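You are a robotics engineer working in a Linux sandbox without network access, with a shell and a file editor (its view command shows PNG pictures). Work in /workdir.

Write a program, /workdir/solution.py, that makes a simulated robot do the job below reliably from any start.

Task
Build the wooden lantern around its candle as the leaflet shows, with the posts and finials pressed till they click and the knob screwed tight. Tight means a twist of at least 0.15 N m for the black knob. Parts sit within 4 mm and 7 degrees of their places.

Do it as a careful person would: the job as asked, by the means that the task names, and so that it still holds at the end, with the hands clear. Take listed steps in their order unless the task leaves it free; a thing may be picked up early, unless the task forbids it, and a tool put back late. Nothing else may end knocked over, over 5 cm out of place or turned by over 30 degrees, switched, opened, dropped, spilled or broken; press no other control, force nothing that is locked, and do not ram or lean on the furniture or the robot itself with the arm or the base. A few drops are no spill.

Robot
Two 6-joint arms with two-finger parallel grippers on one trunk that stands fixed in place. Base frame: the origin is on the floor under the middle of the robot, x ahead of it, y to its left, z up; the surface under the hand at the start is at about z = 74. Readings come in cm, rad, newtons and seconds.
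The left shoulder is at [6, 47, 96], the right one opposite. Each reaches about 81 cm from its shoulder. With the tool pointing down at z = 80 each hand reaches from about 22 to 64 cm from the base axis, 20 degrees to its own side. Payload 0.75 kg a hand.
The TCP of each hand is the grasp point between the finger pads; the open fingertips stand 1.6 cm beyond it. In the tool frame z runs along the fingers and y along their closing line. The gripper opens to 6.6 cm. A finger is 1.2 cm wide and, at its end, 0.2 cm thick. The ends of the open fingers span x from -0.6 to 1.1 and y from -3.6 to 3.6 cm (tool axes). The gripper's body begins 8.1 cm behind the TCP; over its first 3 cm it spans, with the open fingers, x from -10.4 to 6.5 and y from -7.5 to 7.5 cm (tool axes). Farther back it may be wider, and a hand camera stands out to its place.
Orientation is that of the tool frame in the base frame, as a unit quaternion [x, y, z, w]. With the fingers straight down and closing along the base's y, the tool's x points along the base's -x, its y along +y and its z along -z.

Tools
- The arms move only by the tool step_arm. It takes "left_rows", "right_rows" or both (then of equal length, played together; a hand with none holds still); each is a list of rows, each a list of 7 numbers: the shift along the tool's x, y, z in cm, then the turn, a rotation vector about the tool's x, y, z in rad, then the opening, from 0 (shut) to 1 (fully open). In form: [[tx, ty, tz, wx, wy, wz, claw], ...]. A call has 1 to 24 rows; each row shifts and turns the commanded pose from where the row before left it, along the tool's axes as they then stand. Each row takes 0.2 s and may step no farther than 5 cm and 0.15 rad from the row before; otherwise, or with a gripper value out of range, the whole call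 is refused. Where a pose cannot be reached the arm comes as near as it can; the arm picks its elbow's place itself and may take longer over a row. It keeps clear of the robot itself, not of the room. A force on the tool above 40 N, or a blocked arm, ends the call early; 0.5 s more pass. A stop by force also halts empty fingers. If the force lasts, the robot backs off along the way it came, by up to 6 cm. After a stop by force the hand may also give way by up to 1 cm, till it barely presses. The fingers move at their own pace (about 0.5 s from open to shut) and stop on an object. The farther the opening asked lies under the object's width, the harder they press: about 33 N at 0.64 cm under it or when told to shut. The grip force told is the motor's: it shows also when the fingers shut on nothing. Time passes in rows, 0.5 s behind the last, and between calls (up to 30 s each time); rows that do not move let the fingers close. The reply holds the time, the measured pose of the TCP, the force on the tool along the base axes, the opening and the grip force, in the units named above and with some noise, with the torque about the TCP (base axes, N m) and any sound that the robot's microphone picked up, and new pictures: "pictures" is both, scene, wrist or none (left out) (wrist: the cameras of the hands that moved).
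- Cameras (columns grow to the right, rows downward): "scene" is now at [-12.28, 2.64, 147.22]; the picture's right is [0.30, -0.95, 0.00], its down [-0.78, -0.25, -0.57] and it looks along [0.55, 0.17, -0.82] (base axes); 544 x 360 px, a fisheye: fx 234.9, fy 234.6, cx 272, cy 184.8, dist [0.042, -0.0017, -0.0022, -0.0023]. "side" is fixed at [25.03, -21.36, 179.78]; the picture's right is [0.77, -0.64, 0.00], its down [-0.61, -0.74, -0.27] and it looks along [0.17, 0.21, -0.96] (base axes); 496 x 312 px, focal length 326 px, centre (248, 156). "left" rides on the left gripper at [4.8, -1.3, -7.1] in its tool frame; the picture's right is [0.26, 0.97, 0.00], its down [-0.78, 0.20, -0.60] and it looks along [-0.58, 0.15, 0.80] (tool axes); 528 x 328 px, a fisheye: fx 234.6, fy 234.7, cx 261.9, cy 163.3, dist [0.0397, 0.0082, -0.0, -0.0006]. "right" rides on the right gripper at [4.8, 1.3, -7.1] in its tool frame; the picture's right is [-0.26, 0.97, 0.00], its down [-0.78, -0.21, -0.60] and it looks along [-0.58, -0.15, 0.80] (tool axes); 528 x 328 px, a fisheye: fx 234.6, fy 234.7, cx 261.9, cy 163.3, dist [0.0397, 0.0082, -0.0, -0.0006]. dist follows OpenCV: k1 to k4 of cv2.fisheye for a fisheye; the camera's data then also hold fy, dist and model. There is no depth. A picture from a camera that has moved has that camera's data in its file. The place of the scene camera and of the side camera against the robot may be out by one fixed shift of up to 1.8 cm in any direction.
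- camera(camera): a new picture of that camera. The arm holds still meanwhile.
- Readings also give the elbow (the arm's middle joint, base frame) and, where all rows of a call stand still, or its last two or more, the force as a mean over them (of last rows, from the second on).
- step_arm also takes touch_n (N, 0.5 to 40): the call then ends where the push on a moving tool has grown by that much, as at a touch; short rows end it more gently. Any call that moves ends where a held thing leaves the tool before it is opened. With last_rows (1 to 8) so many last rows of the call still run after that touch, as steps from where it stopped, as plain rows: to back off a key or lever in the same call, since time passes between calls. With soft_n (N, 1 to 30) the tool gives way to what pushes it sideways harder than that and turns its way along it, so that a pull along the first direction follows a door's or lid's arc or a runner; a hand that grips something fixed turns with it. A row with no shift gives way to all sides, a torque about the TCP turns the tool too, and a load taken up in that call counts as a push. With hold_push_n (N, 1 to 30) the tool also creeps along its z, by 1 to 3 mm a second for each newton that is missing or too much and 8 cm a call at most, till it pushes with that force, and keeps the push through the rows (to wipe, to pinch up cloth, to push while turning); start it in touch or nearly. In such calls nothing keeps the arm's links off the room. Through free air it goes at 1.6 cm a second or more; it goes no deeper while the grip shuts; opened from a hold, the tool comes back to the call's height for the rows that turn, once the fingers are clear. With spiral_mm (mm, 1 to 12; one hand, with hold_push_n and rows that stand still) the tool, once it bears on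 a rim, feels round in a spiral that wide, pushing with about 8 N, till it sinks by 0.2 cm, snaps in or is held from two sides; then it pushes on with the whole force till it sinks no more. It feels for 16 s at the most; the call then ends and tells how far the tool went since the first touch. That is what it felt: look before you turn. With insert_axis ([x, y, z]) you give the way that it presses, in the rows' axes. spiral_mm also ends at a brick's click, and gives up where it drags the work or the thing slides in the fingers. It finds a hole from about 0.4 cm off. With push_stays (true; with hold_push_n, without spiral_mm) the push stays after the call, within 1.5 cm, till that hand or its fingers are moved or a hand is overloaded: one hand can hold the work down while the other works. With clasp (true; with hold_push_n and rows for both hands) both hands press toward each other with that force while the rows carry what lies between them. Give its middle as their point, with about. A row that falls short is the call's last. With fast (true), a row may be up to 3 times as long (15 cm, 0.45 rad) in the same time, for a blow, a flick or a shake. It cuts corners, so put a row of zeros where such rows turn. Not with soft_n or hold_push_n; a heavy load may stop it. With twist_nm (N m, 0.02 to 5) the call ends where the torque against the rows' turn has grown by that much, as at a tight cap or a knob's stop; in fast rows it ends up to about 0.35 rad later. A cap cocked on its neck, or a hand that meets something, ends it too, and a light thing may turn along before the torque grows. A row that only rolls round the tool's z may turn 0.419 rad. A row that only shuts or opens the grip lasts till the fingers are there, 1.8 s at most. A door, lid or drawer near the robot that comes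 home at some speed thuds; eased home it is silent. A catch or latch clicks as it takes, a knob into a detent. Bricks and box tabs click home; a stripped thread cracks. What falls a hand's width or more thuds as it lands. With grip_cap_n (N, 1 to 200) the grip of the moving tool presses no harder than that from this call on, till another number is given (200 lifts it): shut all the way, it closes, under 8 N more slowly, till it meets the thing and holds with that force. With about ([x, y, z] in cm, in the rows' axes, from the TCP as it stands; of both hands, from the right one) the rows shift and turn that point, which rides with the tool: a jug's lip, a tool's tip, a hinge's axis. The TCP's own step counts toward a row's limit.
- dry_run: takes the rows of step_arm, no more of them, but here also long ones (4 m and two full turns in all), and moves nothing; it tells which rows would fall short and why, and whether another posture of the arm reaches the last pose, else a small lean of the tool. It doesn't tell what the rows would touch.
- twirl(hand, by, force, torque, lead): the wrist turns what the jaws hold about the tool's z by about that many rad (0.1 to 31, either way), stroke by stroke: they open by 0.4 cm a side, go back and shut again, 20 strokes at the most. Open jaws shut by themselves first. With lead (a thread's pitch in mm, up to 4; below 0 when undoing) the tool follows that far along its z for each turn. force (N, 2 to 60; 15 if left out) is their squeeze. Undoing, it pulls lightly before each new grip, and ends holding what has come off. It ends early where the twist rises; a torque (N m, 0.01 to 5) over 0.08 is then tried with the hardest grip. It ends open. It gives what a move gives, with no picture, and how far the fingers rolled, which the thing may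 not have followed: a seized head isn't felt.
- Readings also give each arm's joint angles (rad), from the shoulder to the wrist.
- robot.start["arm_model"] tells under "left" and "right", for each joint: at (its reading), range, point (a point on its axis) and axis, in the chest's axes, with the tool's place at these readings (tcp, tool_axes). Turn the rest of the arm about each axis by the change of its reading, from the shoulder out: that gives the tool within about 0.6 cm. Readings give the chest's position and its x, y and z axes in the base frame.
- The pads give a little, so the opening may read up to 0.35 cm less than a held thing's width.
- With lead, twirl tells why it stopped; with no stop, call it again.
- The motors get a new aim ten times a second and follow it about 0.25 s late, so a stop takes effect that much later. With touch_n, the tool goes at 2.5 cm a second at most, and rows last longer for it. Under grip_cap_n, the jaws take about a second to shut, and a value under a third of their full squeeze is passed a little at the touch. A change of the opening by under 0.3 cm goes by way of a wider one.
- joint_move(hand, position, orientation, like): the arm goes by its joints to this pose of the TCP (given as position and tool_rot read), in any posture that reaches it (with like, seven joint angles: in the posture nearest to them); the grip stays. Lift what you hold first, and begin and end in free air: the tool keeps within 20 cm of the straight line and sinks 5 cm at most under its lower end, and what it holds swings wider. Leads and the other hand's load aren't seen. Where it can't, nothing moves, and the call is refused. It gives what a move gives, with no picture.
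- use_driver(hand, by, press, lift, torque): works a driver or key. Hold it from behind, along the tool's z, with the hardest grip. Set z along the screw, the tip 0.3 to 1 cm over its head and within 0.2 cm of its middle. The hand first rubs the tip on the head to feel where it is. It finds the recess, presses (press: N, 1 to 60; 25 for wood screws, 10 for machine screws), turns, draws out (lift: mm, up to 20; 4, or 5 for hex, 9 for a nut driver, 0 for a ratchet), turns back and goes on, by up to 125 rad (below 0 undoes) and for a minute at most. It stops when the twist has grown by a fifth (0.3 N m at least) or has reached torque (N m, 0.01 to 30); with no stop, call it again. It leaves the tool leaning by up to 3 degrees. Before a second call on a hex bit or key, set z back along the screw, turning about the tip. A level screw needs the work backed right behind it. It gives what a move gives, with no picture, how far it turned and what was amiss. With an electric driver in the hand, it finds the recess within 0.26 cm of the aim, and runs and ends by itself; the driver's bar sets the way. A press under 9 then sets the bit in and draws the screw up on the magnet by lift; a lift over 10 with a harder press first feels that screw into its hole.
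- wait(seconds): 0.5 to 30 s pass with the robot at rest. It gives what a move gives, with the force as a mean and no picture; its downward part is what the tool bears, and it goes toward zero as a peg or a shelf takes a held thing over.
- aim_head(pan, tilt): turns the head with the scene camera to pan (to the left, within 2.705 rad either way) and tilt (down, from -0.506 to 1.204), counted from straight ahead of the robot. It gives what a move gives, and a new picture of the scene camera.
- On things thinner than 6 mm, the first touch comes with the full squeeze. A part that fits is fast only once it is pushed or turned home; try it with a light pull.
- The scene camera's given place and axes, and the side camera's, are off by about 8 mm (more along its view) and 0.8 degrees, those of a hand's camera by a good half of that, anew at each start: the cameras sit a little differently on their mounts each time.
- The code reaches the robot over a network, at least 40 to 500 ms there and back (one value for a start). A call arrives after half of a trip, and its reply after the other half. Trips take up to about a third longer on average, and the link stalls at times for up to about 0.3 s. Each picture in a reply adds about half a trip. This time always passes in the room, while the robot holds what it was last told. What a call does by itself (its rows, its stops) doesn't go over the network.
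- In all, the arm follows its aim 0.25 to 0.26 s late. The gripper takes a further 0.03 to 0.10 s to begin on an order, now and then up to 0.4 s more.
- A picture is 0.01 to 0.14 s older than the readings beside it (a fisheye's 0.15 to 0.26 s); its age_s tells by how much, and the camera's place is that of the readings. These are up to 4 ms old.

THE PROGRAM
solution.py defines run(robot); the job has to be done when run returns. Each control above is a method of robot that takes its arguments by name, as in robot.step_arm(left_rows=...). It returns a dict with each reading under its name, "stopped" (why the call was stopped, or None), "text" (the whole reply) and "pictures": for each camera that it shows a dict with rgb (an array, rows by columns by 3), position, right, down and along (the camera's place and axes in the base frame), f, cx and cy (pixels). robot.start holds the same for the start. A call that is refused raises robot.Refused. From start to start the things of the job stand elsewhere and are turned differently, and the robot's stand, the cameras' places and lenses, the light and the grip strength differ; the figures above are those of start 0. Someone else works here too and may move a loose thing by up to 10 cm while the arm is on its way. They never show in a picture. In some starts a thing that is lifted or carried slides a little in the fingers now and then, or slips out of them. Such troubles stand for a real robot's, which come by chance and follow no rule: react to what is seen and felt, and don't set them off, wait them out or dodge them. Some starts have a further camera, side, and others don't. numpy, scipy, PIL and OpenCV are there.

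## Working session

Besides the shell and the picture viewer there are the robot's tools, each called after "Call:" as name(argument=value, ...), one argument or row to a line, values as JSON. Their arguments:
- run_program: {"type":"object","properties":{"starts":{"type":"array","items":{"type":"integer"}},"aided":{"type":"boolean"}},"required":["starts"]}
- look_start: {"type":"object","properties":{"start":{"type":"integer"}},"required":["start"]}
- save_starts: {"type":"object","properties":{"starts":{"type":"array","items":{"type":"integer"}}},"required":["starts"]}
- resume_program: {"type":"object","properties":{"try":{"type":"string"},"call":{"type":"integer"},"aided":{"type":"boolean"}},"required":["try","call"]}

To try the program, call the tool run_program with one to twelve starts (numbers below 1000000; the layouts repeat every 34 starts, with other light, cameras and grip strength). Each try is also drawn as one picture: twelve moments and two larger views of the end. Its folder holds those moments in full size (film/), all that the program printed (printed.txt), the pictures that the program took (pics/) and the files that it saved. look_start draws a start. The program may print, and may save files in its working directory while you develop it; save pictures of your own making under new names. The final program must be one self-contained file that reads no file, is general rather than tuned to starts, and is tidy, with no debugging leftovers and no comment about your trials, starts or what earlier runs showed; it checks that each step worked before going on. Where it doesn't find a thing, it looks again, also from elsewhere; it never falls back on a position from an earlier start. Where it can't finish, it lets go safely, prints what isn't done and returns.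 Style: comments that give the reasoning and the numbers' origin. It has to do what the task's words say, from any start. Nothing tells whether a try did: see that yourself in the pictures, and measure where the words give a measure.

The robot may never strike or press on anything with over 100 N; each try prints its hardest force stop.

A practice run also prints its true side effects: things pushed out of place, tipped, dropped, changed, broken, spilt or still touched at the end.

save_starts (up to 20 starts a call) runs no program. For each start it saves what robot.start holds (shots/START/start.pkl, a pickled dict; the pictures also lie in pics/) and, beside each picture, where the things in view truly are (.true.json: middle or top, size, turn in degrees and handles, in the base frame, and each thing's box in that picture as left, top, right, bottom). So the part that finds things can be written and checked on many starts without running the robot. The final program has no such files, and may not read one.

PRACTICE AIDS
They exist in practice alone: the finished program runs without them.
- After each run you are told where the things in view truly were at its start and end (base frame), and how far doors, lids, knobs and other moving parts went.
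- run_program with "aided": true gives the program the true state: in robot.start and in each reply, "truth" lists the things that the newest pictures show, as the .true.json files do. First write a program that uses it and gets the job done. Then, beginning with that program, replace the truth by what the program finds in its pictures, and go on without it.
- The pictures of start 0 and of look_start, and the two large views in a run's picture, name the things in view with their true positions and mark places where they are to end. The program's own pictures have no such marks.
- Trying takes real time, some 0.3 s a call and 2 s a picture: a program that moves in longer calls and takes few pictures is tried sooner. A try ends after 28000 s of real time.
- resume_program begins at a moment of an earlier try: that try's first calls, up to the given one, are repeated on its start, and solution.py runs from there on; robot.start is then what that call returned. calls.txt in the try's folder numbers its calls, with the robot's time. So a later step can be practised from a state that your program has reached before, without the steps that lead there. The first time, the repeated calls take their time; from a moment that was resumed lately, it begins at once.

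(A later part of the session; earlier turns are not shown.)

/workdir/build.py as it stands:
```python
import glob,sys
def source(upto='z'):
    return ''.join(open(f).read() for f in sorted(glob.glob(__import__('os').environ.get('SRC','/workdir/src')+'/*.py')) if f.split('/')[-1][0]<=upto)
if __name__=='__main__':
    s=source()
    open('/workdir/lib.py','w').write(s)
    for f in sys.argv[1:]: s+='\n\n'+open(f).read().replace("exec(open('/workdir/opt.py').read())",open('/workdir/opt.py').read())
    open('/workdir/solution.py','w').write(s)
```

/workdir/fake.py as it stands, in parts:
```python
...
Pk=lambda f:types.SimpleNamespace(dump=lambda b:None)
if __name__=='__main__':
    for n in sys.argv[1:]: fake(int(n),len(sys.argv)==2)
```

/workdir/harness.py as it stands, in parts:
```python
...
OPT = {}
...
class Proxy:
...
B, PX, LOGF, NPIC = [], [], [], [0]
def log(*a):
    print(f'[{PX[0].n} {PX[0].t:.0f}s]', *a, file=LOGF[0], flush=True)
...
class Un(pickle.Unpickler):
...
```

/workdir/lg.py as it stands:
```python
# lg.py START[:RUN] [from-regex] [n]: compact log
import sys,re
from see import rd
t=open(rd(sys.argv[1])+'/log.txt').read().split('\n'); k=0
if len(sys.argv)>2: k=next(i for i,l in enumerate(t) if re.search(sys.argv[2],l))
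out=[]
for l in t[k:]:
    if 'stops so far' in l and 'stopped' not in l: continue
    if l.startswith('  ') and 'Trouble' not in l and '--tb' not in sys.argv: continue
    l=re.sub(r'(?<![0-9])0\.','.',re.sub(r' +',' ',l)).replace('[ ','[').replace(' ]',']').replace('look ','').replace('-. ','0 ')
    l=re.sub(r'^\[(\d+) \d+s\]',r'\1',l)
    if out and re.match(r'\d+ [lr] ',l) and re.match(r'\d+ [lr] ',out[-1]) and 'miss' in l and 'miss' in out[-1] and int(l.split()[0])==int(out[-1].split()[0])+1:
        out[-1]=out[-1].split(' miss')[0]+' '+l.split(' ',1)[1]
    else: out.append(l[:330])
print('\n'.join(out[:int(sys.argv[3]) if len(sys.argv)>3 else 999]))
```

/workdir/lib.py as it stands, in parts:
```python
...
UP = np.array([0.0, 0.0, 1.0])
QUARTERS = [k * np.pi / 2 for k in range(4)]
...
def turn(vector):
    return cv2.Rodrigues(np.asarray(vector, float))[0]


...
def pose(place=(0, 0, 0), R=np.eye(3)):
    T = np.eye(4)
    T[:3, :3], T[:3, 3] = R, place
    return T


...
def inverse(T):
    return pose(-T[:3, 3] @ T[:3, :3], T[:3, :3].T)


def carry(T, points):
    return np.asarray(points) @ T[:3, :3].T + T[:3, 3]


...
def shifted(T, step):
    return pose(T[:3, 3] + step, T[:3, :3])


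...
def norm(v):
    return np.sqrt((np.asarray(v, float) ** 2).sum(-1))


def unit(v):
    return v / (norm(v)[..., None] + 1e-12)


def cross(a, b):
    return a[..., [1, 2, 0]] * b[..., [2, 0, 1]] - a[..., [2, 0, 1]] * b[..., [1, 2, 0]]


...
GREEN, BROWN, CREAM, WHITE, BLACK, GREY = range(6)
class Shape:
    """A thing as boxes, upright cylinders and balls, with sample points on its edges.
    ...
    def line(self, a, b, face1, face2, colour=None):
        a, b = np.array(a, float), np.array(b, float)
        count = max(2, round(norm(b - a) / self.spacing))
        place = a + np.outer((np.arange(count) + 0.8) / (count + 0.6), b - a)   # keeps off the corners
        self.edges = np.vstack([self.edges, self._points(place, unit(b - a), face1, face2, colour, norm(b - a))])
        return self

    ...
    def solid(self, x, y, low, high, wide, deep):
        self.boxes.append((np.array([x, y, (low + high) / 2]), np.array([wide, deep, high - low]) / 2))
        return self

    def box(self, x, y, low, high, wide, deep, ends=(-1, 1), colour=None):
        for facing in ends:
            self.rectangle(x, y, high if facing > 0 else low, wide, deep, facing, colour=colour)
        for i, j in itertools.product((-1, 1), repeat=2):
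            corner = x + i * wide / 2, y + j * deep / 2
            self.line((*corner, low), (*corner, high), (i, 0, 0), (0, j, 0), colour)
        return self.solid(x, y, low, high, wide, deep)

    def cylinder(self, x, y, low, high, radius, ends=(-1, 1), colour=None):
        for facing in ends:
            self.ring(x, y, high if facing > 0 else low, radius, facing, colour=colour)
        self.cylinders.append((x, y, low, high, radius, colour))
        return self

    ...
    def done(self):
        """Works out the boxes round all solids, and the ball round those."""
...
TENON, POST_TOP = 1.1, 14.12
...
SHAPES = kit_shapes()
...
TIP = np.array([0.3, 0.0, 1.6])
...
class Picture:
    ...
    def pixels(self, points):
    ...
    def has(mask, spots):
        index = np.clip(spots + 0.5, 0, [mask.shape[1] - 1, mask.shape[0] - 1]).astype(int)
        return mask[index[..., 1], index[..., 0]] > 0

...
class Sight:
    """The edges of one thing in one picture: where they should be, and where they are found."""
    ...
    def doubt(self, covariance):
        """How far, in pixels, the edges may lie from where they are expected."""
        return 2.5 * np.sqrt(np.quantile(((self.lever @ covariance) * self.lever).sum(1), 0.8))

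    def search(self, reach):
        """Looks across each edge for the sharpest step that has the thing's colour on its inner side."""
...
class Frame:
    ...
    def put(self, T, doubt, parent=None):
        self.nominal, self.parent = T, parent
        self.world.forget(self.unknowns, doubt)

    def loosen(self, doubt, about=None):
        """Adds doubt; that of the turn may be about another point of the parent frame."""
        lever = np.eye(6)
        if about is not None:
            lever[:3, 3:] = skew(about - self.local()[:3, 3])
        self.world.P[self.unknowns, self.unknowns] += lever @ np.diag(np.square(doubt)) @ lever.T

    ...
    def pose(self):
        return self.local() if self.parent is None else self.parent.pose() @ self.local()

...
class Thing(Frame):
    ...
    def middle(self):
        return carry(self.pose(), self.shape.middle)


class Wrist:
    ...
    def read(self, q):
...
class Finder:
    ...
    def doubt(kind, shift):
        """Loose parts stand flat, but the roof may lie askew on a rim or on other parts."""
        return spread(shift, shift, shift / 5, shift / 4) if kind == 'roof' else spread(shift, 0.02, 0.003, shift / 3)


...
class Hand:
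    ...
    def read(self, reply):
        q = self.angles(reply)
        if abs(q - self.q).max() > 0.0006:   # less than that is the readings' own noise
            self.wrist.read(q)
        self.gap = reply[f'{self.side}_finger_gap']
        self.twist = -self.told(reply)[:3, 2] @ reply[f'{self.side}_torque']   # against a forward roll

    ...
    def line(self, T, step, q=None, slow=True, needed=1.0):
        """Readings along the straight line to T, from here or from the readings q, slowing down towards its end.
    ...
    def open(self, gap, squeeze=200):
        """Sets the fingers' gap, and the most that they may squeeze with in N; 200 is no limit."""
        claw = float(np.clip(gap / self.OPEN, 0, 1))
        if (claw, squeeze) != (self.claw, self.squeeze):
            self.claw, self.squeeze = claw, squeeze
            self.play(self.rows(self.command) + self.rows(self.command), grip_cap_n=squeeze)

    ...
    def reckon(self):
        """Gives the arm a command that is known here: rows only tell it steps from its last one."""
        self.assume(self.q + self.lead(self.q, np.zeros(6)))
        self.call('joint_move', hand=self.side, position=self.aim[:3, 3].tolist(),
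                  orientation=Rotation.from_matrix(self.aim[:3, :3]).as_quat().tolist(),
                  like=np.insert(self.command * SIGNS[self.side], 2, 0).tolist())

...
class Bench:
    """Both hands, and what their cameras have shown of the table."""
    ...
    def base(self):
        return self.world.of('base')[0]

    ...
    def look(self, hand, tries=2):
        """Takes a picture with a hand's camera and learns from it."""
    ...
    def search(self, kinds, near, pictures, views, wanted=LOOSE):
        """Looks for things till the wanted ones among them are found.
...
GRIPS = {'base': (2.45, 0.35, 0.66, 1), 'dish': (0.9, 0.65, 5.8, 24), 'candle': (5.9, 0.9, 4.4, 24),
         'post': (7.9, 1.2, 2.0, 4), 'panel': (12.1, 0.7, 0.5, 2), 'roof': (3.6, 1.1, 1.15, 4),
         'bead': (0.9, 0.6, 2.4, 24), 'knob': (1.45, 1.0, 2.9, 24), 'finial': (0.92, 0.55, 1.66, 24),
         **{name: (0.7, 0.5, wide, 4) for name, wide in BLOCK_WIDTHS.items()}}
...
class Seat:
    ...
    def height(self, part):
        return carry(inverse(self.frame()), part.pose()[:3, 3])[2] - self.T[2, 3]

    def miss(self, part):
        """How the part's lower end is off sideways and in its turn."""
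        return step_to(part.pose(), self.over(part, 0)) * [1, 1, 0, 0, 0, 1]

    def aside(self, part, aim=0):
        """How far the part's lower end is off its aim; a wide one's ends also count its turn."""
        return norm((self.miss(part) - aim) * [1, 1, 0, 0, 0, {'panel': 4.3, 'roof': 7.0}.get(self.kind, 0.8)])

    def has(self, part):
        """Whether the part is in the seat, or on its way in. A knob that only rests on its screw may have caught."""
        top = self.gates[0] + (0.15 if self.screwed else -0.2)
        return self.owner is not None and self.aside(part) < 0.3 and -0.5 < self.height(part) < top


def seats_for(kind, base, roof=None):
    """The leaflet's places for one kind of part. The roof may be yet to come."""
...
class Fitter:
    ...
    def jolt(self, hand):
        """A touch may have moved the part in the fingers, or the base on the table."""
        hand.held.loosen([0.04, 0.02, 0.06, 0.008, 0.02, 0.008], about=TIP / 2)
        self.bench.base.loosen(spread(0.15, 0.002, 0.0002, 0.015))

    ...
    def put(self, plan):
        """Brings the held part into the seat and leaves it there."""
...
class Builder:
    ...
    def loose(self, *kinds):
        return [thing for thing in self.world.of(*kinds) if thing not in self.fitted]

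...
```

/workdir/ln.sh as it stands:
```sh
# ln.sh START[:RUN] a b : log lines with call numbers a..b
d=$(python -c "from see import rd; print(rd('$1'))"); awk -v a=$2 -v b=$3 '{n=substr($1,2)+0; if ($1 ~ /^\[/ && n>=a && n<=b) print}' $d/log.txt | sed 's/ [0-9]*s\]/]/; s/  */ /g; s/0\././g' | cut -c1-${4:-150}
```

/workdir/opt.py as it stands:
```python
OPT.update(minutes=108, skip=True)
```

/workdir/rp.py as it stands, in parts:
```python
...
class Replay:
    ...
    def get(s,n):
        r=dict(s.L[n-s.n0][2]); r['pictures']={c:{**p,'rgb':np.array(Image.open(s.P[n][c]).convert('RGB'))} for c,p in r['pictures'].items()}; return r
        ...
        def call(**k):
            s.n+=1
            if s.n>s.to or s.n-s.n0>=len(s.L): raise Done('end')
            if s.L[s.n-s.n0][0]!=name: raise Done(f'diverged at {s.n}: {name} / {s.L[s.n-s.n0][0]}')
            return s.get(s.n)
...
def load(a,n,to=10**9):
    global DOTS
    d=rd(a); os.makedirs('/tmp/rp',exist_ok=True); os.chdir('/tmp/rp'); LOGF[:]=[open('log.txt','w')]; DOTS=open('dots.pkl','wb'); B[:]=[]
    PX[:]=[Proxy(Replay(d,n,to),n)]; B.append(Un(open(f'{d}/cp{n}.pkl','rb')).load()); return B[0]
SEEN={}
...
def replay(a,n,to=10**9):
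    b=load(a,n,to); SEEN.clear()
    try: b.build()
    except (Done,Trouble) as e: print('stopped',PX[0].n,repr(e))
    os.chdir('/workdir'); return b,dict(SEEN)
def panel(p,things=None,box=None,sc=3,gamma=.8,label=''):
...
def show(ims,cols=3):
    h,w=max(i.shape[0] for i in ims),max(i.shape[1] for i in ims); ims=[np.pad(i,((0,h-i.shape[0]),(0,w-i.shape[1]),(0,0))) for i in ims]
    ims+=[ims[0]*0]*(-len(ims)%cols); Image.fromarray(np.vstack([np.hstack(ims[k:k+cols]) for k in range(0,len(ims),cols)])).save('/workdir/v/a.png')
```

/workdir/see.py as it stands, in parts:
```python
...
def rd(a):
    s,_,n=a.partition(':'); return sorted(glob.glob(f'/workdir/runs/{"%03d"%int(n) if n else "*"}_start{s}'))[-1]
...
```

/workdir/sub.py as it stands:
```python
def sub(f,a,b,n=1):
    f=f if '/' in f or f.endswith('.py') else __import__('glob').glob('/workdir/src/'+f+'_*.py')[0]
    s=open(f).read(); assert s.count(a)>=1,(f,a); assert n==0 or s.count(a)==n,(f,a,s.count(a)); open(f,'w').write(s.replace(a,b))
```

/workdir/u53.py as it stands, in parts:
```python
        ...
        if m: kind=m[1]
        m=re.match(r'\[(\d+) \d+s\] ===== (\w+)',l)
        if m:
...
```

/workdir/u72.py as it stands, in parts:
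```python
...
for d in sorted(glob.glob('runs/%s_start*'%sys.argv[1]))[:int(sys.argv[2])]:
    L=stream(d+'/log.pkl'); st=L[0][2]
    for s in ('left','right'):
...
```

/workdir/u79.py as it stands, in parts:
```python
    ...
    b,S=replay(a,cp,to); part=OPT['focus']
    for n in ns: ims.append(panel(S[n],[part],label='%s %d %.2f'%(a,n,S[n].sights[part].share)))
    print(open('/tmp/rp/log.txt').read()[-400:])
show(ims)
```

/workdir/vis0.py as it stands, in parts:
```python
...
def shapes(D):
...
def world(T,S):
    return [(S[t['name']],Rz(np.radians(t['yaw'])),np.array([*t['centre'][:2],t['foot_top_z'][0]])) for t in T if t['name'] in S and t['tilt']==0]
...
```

View /workdir/v/a.png

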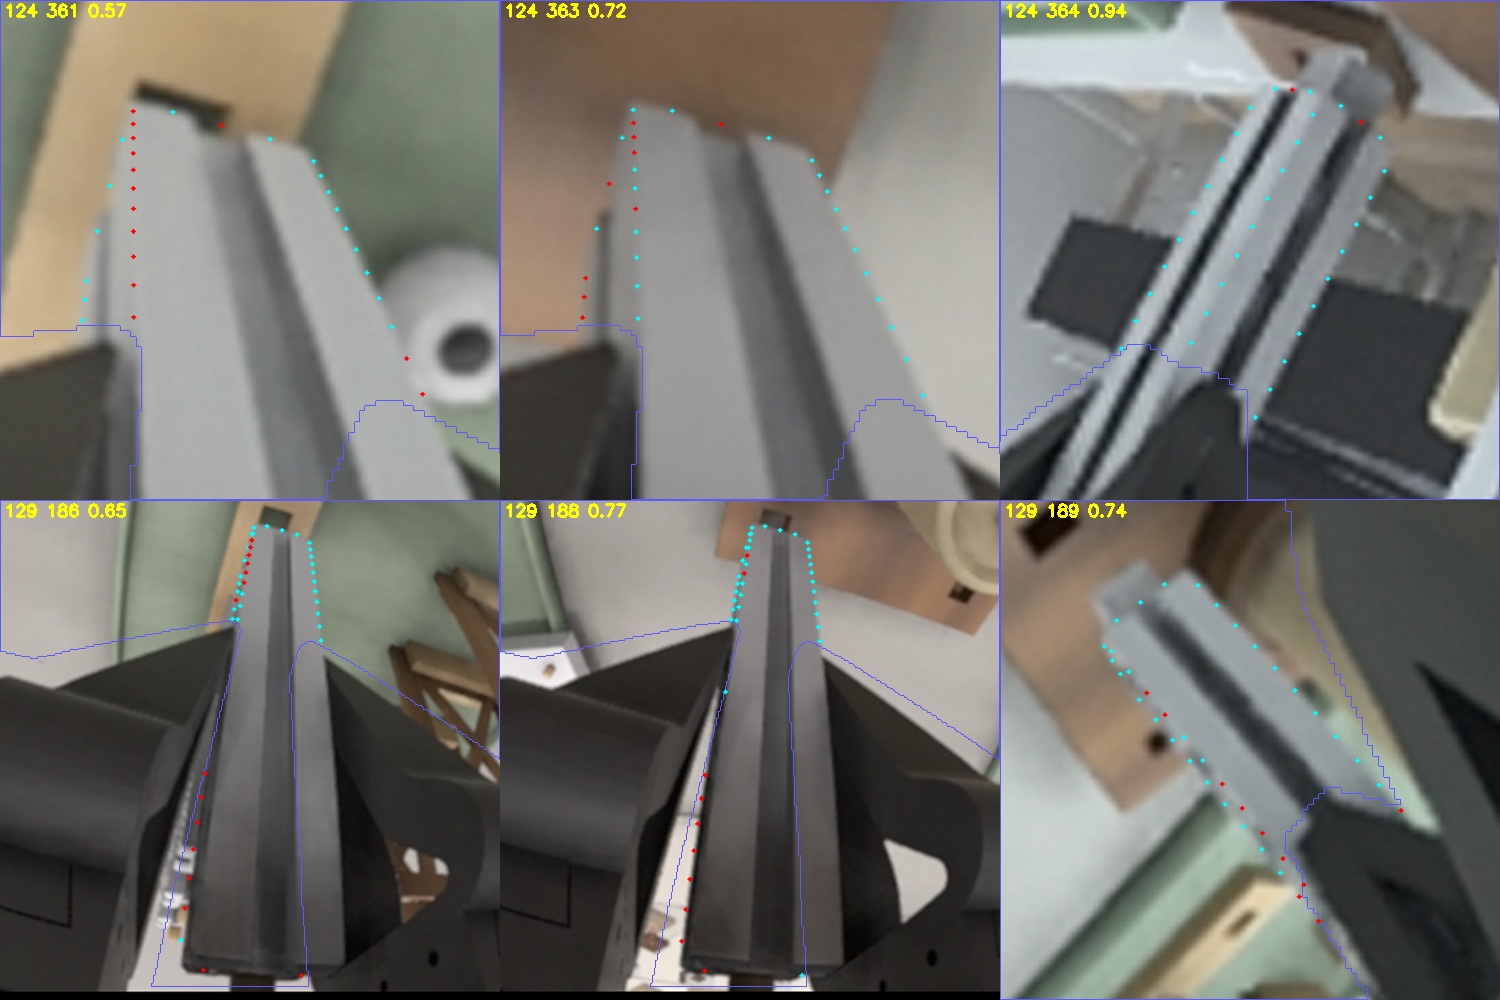

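```bash
cd /workdir && export OMP_NUM_THREADS=1 OPENBLAS_NUM_THREADS=1 && cat > u80.py <<'EOF'
from rp import *
import re
def post_shape(g=.58,tenon=1.1,t0=0.):
    post=Shape(GREY,0.6).box(0,0,TENON,POST_TOP,2.0,2.0)
    if tenon: post.box(0,0,t0,TENON,tenon,tenon,(-1,))
    else: post.solid(0,0,0,TENON,1.1,1.1)
    post.cylinder(0,0,POST_TOP,15.0,0.33,(1,),CREAM)
    if g:
        for R in map(about_z,QUARTERS):
            for y in (-g/2,g/2): post.line(R@[1,y,TENON],R@[1,y,POST_TOP-.3],R[:,0],R[:,0])
    return post.done()
def steps(a,kind='post'):
    t=open(rd(a)+'/log.txt').read(); out=[]
    for m in re.finditer(r'\[(\d+) \d+s\] ===== '+kind+r' (.*?)(?=\n\[\d+ \d+s\] =====)',t,re.S):
        sh=re.search(r'\[(\d+) \d+s\] shut',m[2])
        if sh: out.append((int(m[1]),int(sh[1]),m[2]))
    return out
if __name__=='__main__':
    Bench.slips=lambda s:()
    SHAPES['post']=post_shape(); ims=[]
    for a,k in (('124',2),('129',0),('126',1),('131',2),('85:23',1),('147',0)):
        cp,sh,_=steps(a)[k]; b,S=replay(a,cp,sh+5); part=OPT['focus']
        for n in sorted(S)[-2:]:
            p=S[n]; c=p.pixels(carry(p.poses[part],np.array([0,0,1.5]))); h=3.2*p.focus[0]/norm(p.T[:3,3]-p.poses[part][:3,3])/1.4
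            ims.append(panel(p,[part],[*(c-h),*(c+h)],200/h,label='%s %d %.2f'%(a,n,p.sights[part].share)))
    show(ims,4)
    r=pickle.load(open(rd('124')+'/log.pkl','rb')); print(r[2]['truth'][:1])
EOF
rm -f v/a.png; python u80.py
```

```text
stopped 364 Done('end')
stopped 189 Done('end')
stopped 246 Done('end')
The fingers closed to 3.39 cm on the post.
Trouble: the post is not where it was
stopped 310 Done('diverged at 311: step_arm / camera')
The fingers closed to 3.37 cm on the post.
Trouble: the post is not where it was
stopped 234 Done('diverged at 235: step_arm / camera')
stopped 212 Done('end')
[{'name': 'lantern base', 'centre': [49.5, 10.6, 75.3], 'size': [14.5, 14.5, 2.7], 'yaw': -98.0, 'tilt': 0, 'foot_top_z': [74.0, 76.7]}]
```

View /workdir/v/a.png

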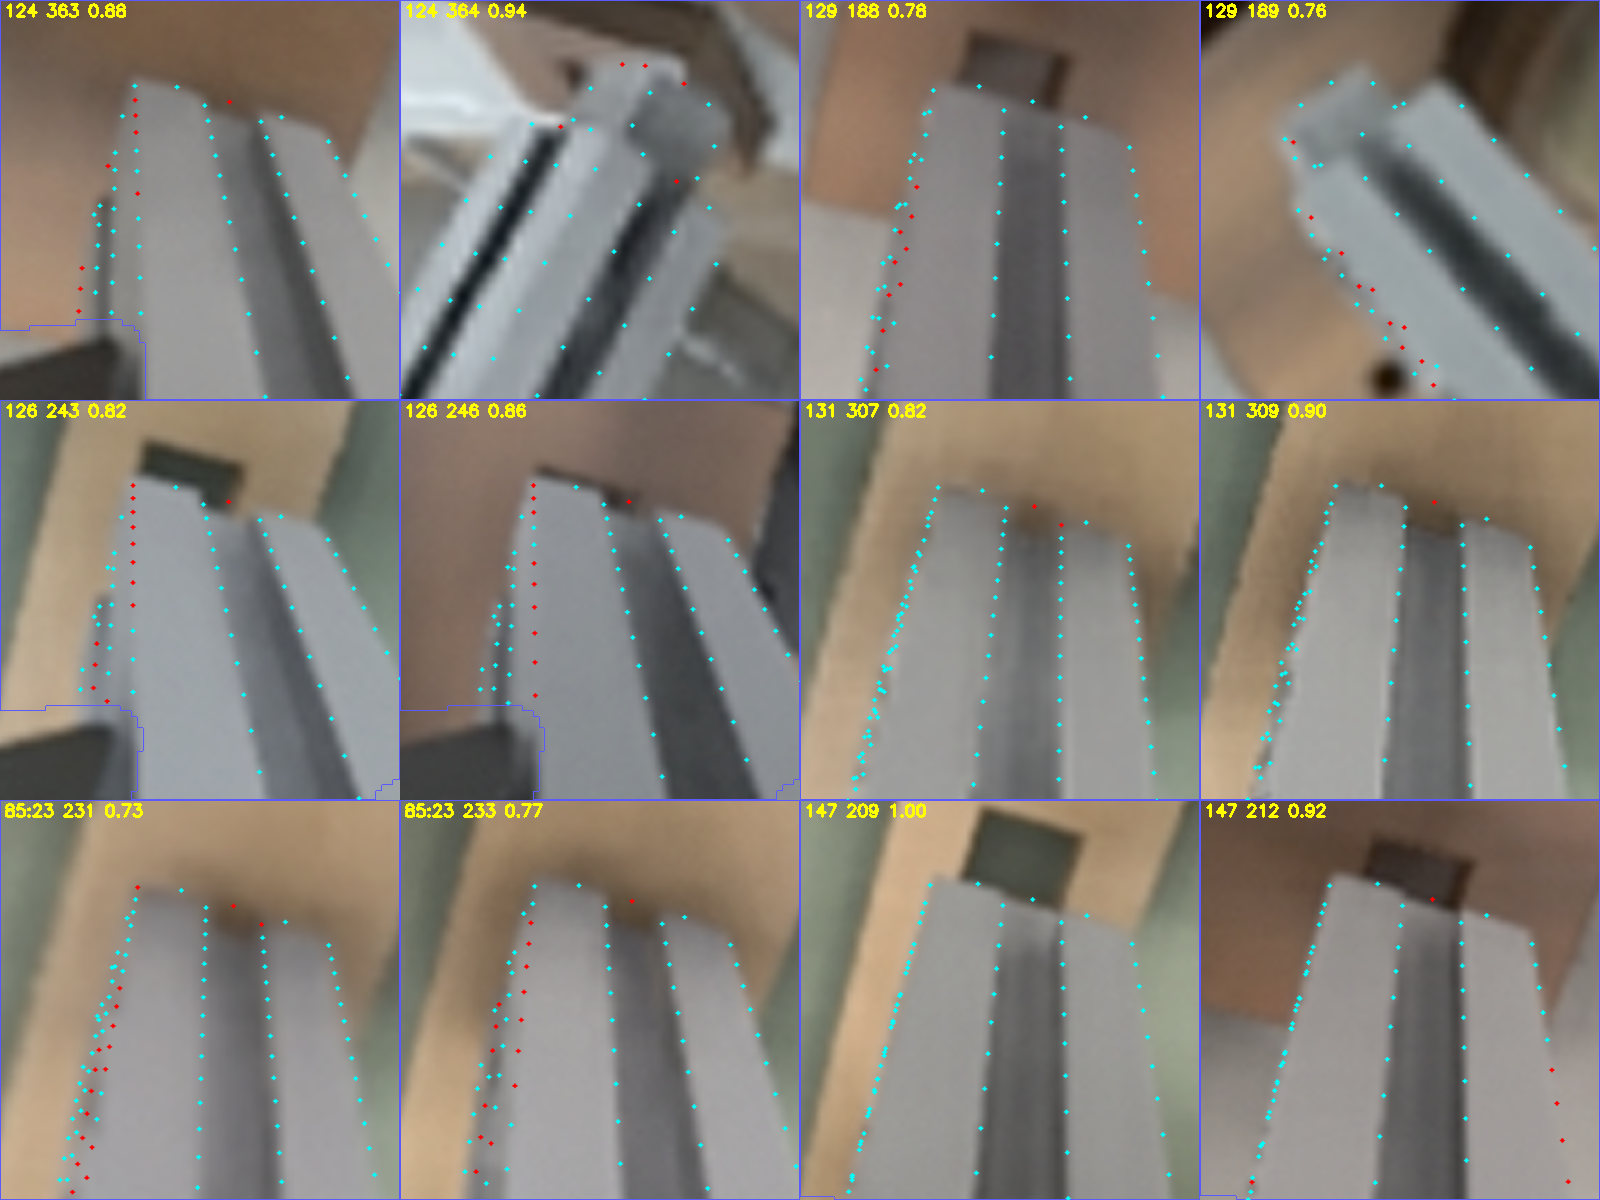

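```bash
cd /workdir && export OMP_NUM_THREADS=1 OPENBLAS_NUM_THREADS=1 && cat > ev.py <<'EOF'
# forced replay of insertions: ev.py VARIANT kind starts...   (looks are repeated whatever the program would decide)
from u80 import *
V=sys.argv[1]; KIND=sys.argv[2]
if 'g' in V: SHAPES['post']=post_shape(tenon=1.1 if 't' in V else 0)
if 'z' in V:
    _i=Sight.__init__
    def init(s,picture,thing,T,others):
        _i(s,picture,thing,T,others)
        if thing.kind=='fingers': return
        v=unit(carry(inverse(T),picture.T[:3,3])-s.edges[:,:3]); k=s.rim|(np.minimum((v*s.edges[:,6:9]).sum(1),(v*s.edges[:,9:12]).sum(1))>.2)
        s.edges,s.rim=s.edges[k],s.rim[k]; s.count=len(s.edges)
    Sight.__init__=init
if 'n' in V: Bench.slips=lambda s:()
def checkpoint(*a): pass
def forced(a,cp,sh,text,maxlooks=14):
    b=load(a,cp); os.chdir('/workdir'); bench=b.bench; R=PX[0].r; SEEN.clear()
    m=re.search(r'plan '+KIND+r' (\w+) .*?\[(.*?)\] -> \[(.*?)\]',text); hand=bench.hands[m[1]]; at,to=(np.array(m[k].split(),float) for k in (2,3))
    part=min(b.loose(KIND),key=lambda t:norm(t.pose()[:3,3]-at)); roof=next((p for p in b.fitted if p.kind=='roof'),None)
    seat=min(seats_for(KIND,bench.base,roof),key=lambda s:norm(s.pose()[:3,3]-to))
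    if seat.has(part) or norm(seat.pose()[:3,3]-to)>1 or norm(part.pose()[:3,3]-at)>1: return None
    OPT.update(focus=part,seat=seat,plan=None); part.loosen(bench.finder.doubt(KIND,.1 if part.parent else .2))
    sinks={int(x) for x in re.findall(r'\[(\d+) \d+s\] (?:sink|wiggle)',text)}; felt={int(x[0]):np.array(x[1].split(),float) for x in re.findall(r'\[(\d+) \d+s\] felt \[(.*?)\]',text)}
    shuts=[int(x) for x in re.findall(r'\[(\d+) \d+s\] shut',text)]; sh=shuts[1] if shuts[1:2]==[sh+1] else sh
    end=int(re.findall(r'\[(\d+) \d+s\]',text)[-1]); looks=[]; touched=False; carried=0; entered=None; tr=[0]
    for n in range(cp+1,end):
        name,k,r,_=R.L[n-R.n0]
        if name=='camera':
            if hand.held and touched: b.fitter.jolt(hand); touched=False
            if hand.held and carried==1: part.loosen([0.1,0.02,0.1,0.004,0.03,0.006],about=TIP/2)
            x0=bench.world.x[part.unknowns].copy(); p=bench.look(bench.hands[k['camera']])
            if hand.held:
                carried+=1; tru=[t for t in r.get('truth',[]) if KIND.split()[-1] in t['name']]; base=[t for t in r.get('truth',[]) if 'base' in t['name']]; err=np.full(3,np.nan)
                if tru and base and carried>2:
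                    e=part.middle()-bench.base.middle(); err=min((e-(np.array(t['centre'])-base[0]['centre']) for t in tru),key=norm)
                looks.append((k['camera']==hand.side,p.sights[part].share,p.sights[part].worth.sum(),norm((bench.world.x[part.unknowns]-x0)[:3]),*err))
                if len(looks)>=maxlooks: break
        else:
            if name=='joint_move': break
            hand.call(name,**k); touched|=n in sinks
            if n in felt and 'f' in V and felt[n][2]<2: part.nominal=shifted(part.nominal,felt[n])
            if n==sh:
                before=inverse(hand.pose())@part.pose(); grip=carry(before,GRIPS[KIND][0]*UP); ax=before[:3,:2]; y=ax[:,abs(ax[1]).argmax()]; y=y*np.sign(y[1])
                if GRIPS[KIND][3]>4: y=unit(np.array([0,1.,0])-before[:3,2]*before[1,2])
                part.put(pose(grip*[1,0,1],turn(cross(y,np.array([0.,1,0]))))@pose(-grip)@before,np.zeros(6),hand.fingers); part.loosen([0.06,0.03,0.06,0.006,0.015,0.01],about=grip); hand.held=part
            if hand.held and n>sh+1 and hand.gap>GRIPS[KIND][2]+.3: break
            if hand.held and n in sinks and entered is None and seat.height(part)<seat.gates[0]-.25 and seat.aside(part)<.45: entered=seat.miss(part)[:2]
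    if 'snap' not in text and seat.clicks: entered=None
    return np.array(looks),entered,open('/tmp/rp%s/log.txt'%V).read().count('trace '+KIND)
import rp
def load(a,n,to=10**9):
    d=rd(a); os.makedirs('/tmp/rp'+V,exist_ok=True); os.chdir('/tmp/rp'+V); LOGF[:]=[open('log.txt','w')]; rp.DOTS=open('dots.pkl','wb'); B[:]=[]
    PX[:]=[Proxy(Replay(d,n,to),n)]; B.append(Un(open(f'{d}/cp{n}.pkl','rb')).load()); return B[0]
if __name__=='__main__':
    out={}
    for a in sys.argv[3:]:
        for cp,sh,text in steps(a,KIND)[:4]:
            r=forced(a,cp,sh,text)
            if r is not None and len(r[0]): out[a,cp]=r
    pickle.dump(out,open(f'/tmp/ev_{KIND}_{V}.pkl','wb'))
    L=np.vstack([r[0] for r in out.values()]); own=L[:,0]>0; E=np.array([norm(r[1]) for r in out.values() if r[1] is not None]); err=abs(L[:,4:]-np.nanmedian(L[:,4:],0))
    print(V,len(out),'share own %.2f (p10 %.2f) other %.2f (p10 %.2f)'%(L[own,1].mean(),np.quantile(L[own,1],.1),L[~own,1].mean(),np.quantile(L[~own,1],.1)),'jump p50 %.3f p90 %.3f'%tuple(np.quantile(L[:,3],[.5,.9])),
      'err p50',np.nanquantile(err,.5,0),'p90',np.nanquantile(err,.9,0),'p98',np.nanquantile(err,.98,0),'entered',len(E),'%.3f'%E.mean(),'traces',sum(r[2] for r in out.values()))
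EOF
S="124 129 106 130 133 143 127 126 132 80:23 82:23 87:23"; time (python ev.py - post $S & python ev.py gt post $S; wait; python ev.py gtz post $S & python ev.py z post $S; wait)
```

```text
gt 45 share own 0.84 (p10 0.74) other 0.83 (p10 0.70) jump p50 0.037 p90 0.162 err p50 [0.04 0.04 0.06] p90 [0.1  0.12 0.2 ] p98 [0.14 0.16 1.34] entered 27 0.063 traces 10
- 45 share own 0.80 (p10 0.68) other 0.79 (p10 0.67) jump p50 0.037 p90 0.171 err p50 [0.04 0.05 0.06] p90 [0.13 0.14 0.28] p98 [1.25 0.19 1.37] entered 27 0.053 traces 17
z 45 share own 0.81 (p10 0.69) other 0.83 (p10 0.70) jump p50 0.028 p90 0.139 err p50 [0.03 0.05 0.05] p90 [0.08 0.11 0.21] p98 [0.12 0.15 1.28] entered 27 0.060 traces 13
gtz 45 share own 0.89 (p10 0.81) other 0.87 (p10 0.77) jump p50 0.028 p90 0.126 err p50 [0.03 0.04 0.04] p90 [0.08 0.1  0.18] p98 [0.11 0.13 1.34] entered 27 0.056 traces 7
real	8m52.297s
user	16m43.224s
sys	0m6.671s
```

```bash
cd /workdir && export OMP_NUM_THREADS=1 OPENBLAS_NUM_THREADS=1 && python - <<'EOF'
from sub import sub
sub('b','''    post = shapes['post'] = Shape(GREY, 0.6).box(0, 0, TENON, POST_TOP, 2.0, 2.0).solid(0, 0, 0, TENON, 1.1, 1.1)
    post.cylinder(0, 0, POST_TOP, 15.0, 0.33, (1,), CREAM)
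''','''    post = shapes['post'] = Shape(GREY, 0.6).box(0, 0, TENON, POST_TOP, 2.0, 2.0).box(0, 0, 0, TENON, 1.1, 1.1, (-1,))
    post.cylinder(0, 0, POST_TOP, 15.0, 0.33, (1,), CREAM)
    for R, y in itertools.product(map(about_z, QUARTERS), (-0.29, 0.29)):   # a groove in each face
        post.line(R @ [1, y, TENON], R @ [1, y, POST_TOP - 0.3], R[:, 0], R[:, 0])
''')
sub('c','''        keep &= norm(cross(edges[:, 3:6], unit(own_eye - edges[:, :3]))) > 0.15   # not seen end on
        if thing.kind != 'fingers':   # very near, the error of the camera's place is too large
            keep &= norm(points - eye) > 7
        view = own_eye - edges[:, :3]
        rim = ((view * edges[:, 6:9]).sum(1) > 0) != ((view * edges[:, 9:12]).sum(1) > 0)
        keep &= rim | (thing.kind != 'finial')   # black on black shows no edge
''','''        view = unit(own_eye - edges[:, :3])
        facing = np.minimum((view * edges[:, 6:9]).sum(1), (view * edges[:, 9:12]).sum(1))
        rim = facing <= 0
        keep &= norm(cross(edges[:, 3:6], view)) > 0.15   # not seen end on
        if thing.kind != 'fingers':
            keep &= norm(points - eye) > 7   # very near, the error of the camera's place is too large
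            # The edges of a face that is only grazed run into the outline, and black on black shows none.
            keep &= rim | (facing > 0.2) & (thing.kind != 'finial')
''')
EOF
cat > u81.py <<'EOF'
import pickle,numpy as np
np.set_printoptions(precision=2,suppress=True,linewidth=200)
for V in ('-','gtz'):
    o=pickle.load(open(f'/tmp/ev_post_{V}.pkl','rb')); med=np.nanmedian(np.vstack([r[0] for r in o.values()])[:,4:],0); print(V,med)
    for k,r in o.items():
        e=r[0][2:,4:]-med
        if len(e) and (k[0] in ('106',) or k==('130',266) or np.nanmax(abs(e[:,2]))>.3): print(' ',k,len(e),'first',e[0],'mean',np.nanmean(e,0),'last',e[-1],r[2])
EOF
python u81.py 2>/dev/null; sh ln.sh 130 266 320 100 | grep -v "look"; python lg.py 130 " X " 3
```

```text
- [0.01 0.03 0.  ]
  ('124', 346) 12 first [ 1.13  0.09 -0.08] mean [ 1.28  0.11 -0.31] last [ 1.77  0.04 -0.4 ] 3
  ('106', 192) 12 first [-0.14 -0.02 -0.06] mean [-0.07 -0.14 -0.06] last [-0.01 -0.21 -0.03] 1
  ('106', 417) 12 first [ 0.11 -0.   -0.24] mean [ 0.04 -0.06 -0.23] last [ 0.05 -0.08 -0.15] 1
  ('106', 472) 5 first [-0.01  0.   -0.26] mean [-0.01  0.03 -0.24] last [ 0.    0.04 -0.19] 0
  ('106', 504) 7 first [-0.13  0.07 -0.11] mean [-0.15  0.09 -0.18] last [-0.16  0.1  -0.2 ] 0
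  ('130', 266) 12 first [ 0.08 -0.06 -0.04] mean [ 0.17 -0.03  0.09] last [0.21 0.04 0.02] 0
  ('127', 305) 12 first [0.04 0.07 1.16] mean [-0.01  0.04  1.4 ] last [-0.05  0.12  1.49] 0
  ('126', 231) 12 first [-0.02 -0.16  0.02] mean [ 0.05 -0.18  0.05] last [ 0.09 -0.22  0.02] 0
  ('132', 195) 12 first [ 0.11 -0.    0.99] mean [0.09 0.02 0.87] last [0.11 0.   0.91] 5
gtz [ 0.03  0.01 -0.05]
  ('106', 192) 12 first [-0.1   0.09  0.01] mean [-0.02 -0.   -0.09] last [ 0.05 -0.06 -0.12] 0
  ('106', 417) 12 first [ 0.14  0.01 -0.17] mean [ 0.06  0.02 -0.16] last [ 0.07  0.03 -0.11] 0
  ('106', 472) 5 first [ 0.01  0.02 -0.15] mean [ 0.01  0.06 -0.14] last [ 0.02  0.07 -0.09] 0
  ('106', 504) 7 first [ 0.02  0.08 -0.02] mean [ 0.01  0.1  -0.08] last [-0.03  0.1  -0.09] 0
  ('130', 266) 12 first [ 0.   -0.05 -0.04] mean [ 0.03 -0.03  0.08] last [0.03 0.01 0.06] 0
  ('127', 305) 12 first [0.05 0.07 1.2 ] mean [-0.01  0.04  1.39] last [-0.04  0.1   1.42] 0
  ('126', 231) 12 first [-0.06 -0.09  0.  ] mean [-0.04 -0.02  0.02] last [-0.06  0.05 -0.01] 0
  ('132', 195) 12 first [ 0.11 -0.03  1.04] mean [ 0.04 -0.01  0.81] last [ 0.01 -0.03  0.71] 0
[266] ===== post cpu 87 min 14
[266] plan post left cost .0 tilt .0 open 3.4 lean .00 [53.7 32.72 74.52] -> [45.58 12.38 74.88] q [
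[279] shut 1.9 200
[286] hover 0 miss 74,37,290/-2,-6,1 aim 43,35
[287] sink .70 up .07 miss 60,50,217/-3,-6,-1
[288] sink .70 up .09 miss 45,48,149/-4,1,1
[289] sink .70 up .48 miss 49,50,118/-5,-1,2
[290] sink -1.08 up -.08 miss 38,59,170/-1,3,0
[290] felt [. . .]
[291] hover 0 miss 1,-2,153/0,-2,2 aim 0,0
[294] sink .74 up .40 miss 10,-3,114/-2,-2,12
[297] hover 1 miss -7,26,94/1,2,-2 aim -4,1
[300] sink .57 up .18 miss 6,0,92/-5,2,0
[303] hover 2 miss -1,24,118/3,4,-10 aim -4,2
[306] sink .55 up .24 miss 4,4,99/-2,1,-7
[309] hover 3 miss -7,16,120/2,1,-3 aim -9,1
[312] hover 4 miss -15,-22,156/-9,-3,-10 aim -9,1
[313] hover 5 miss -24,-10,136/1,3,-12 aim -9,1
[316] hover 6 miss -12,-3,148/1,2,-11 aim -9,1
[318] trace post .83 -6,2,-1,-2,37,0
[319] hover 7 miss -8,-1,138/-3,0,-6 aim -9,1
[320] trace post .83 -3,-2,0,3,-44,0
367 X new Trouble('the left hand cannot reach there') < step add carry_out transfer put insert enter hover joints
369 l .84 post .87/37 miss -87,1,392/2,-2,37 in 28,-12,38
373 l .79 post .68/37 in 26,-15,40
```

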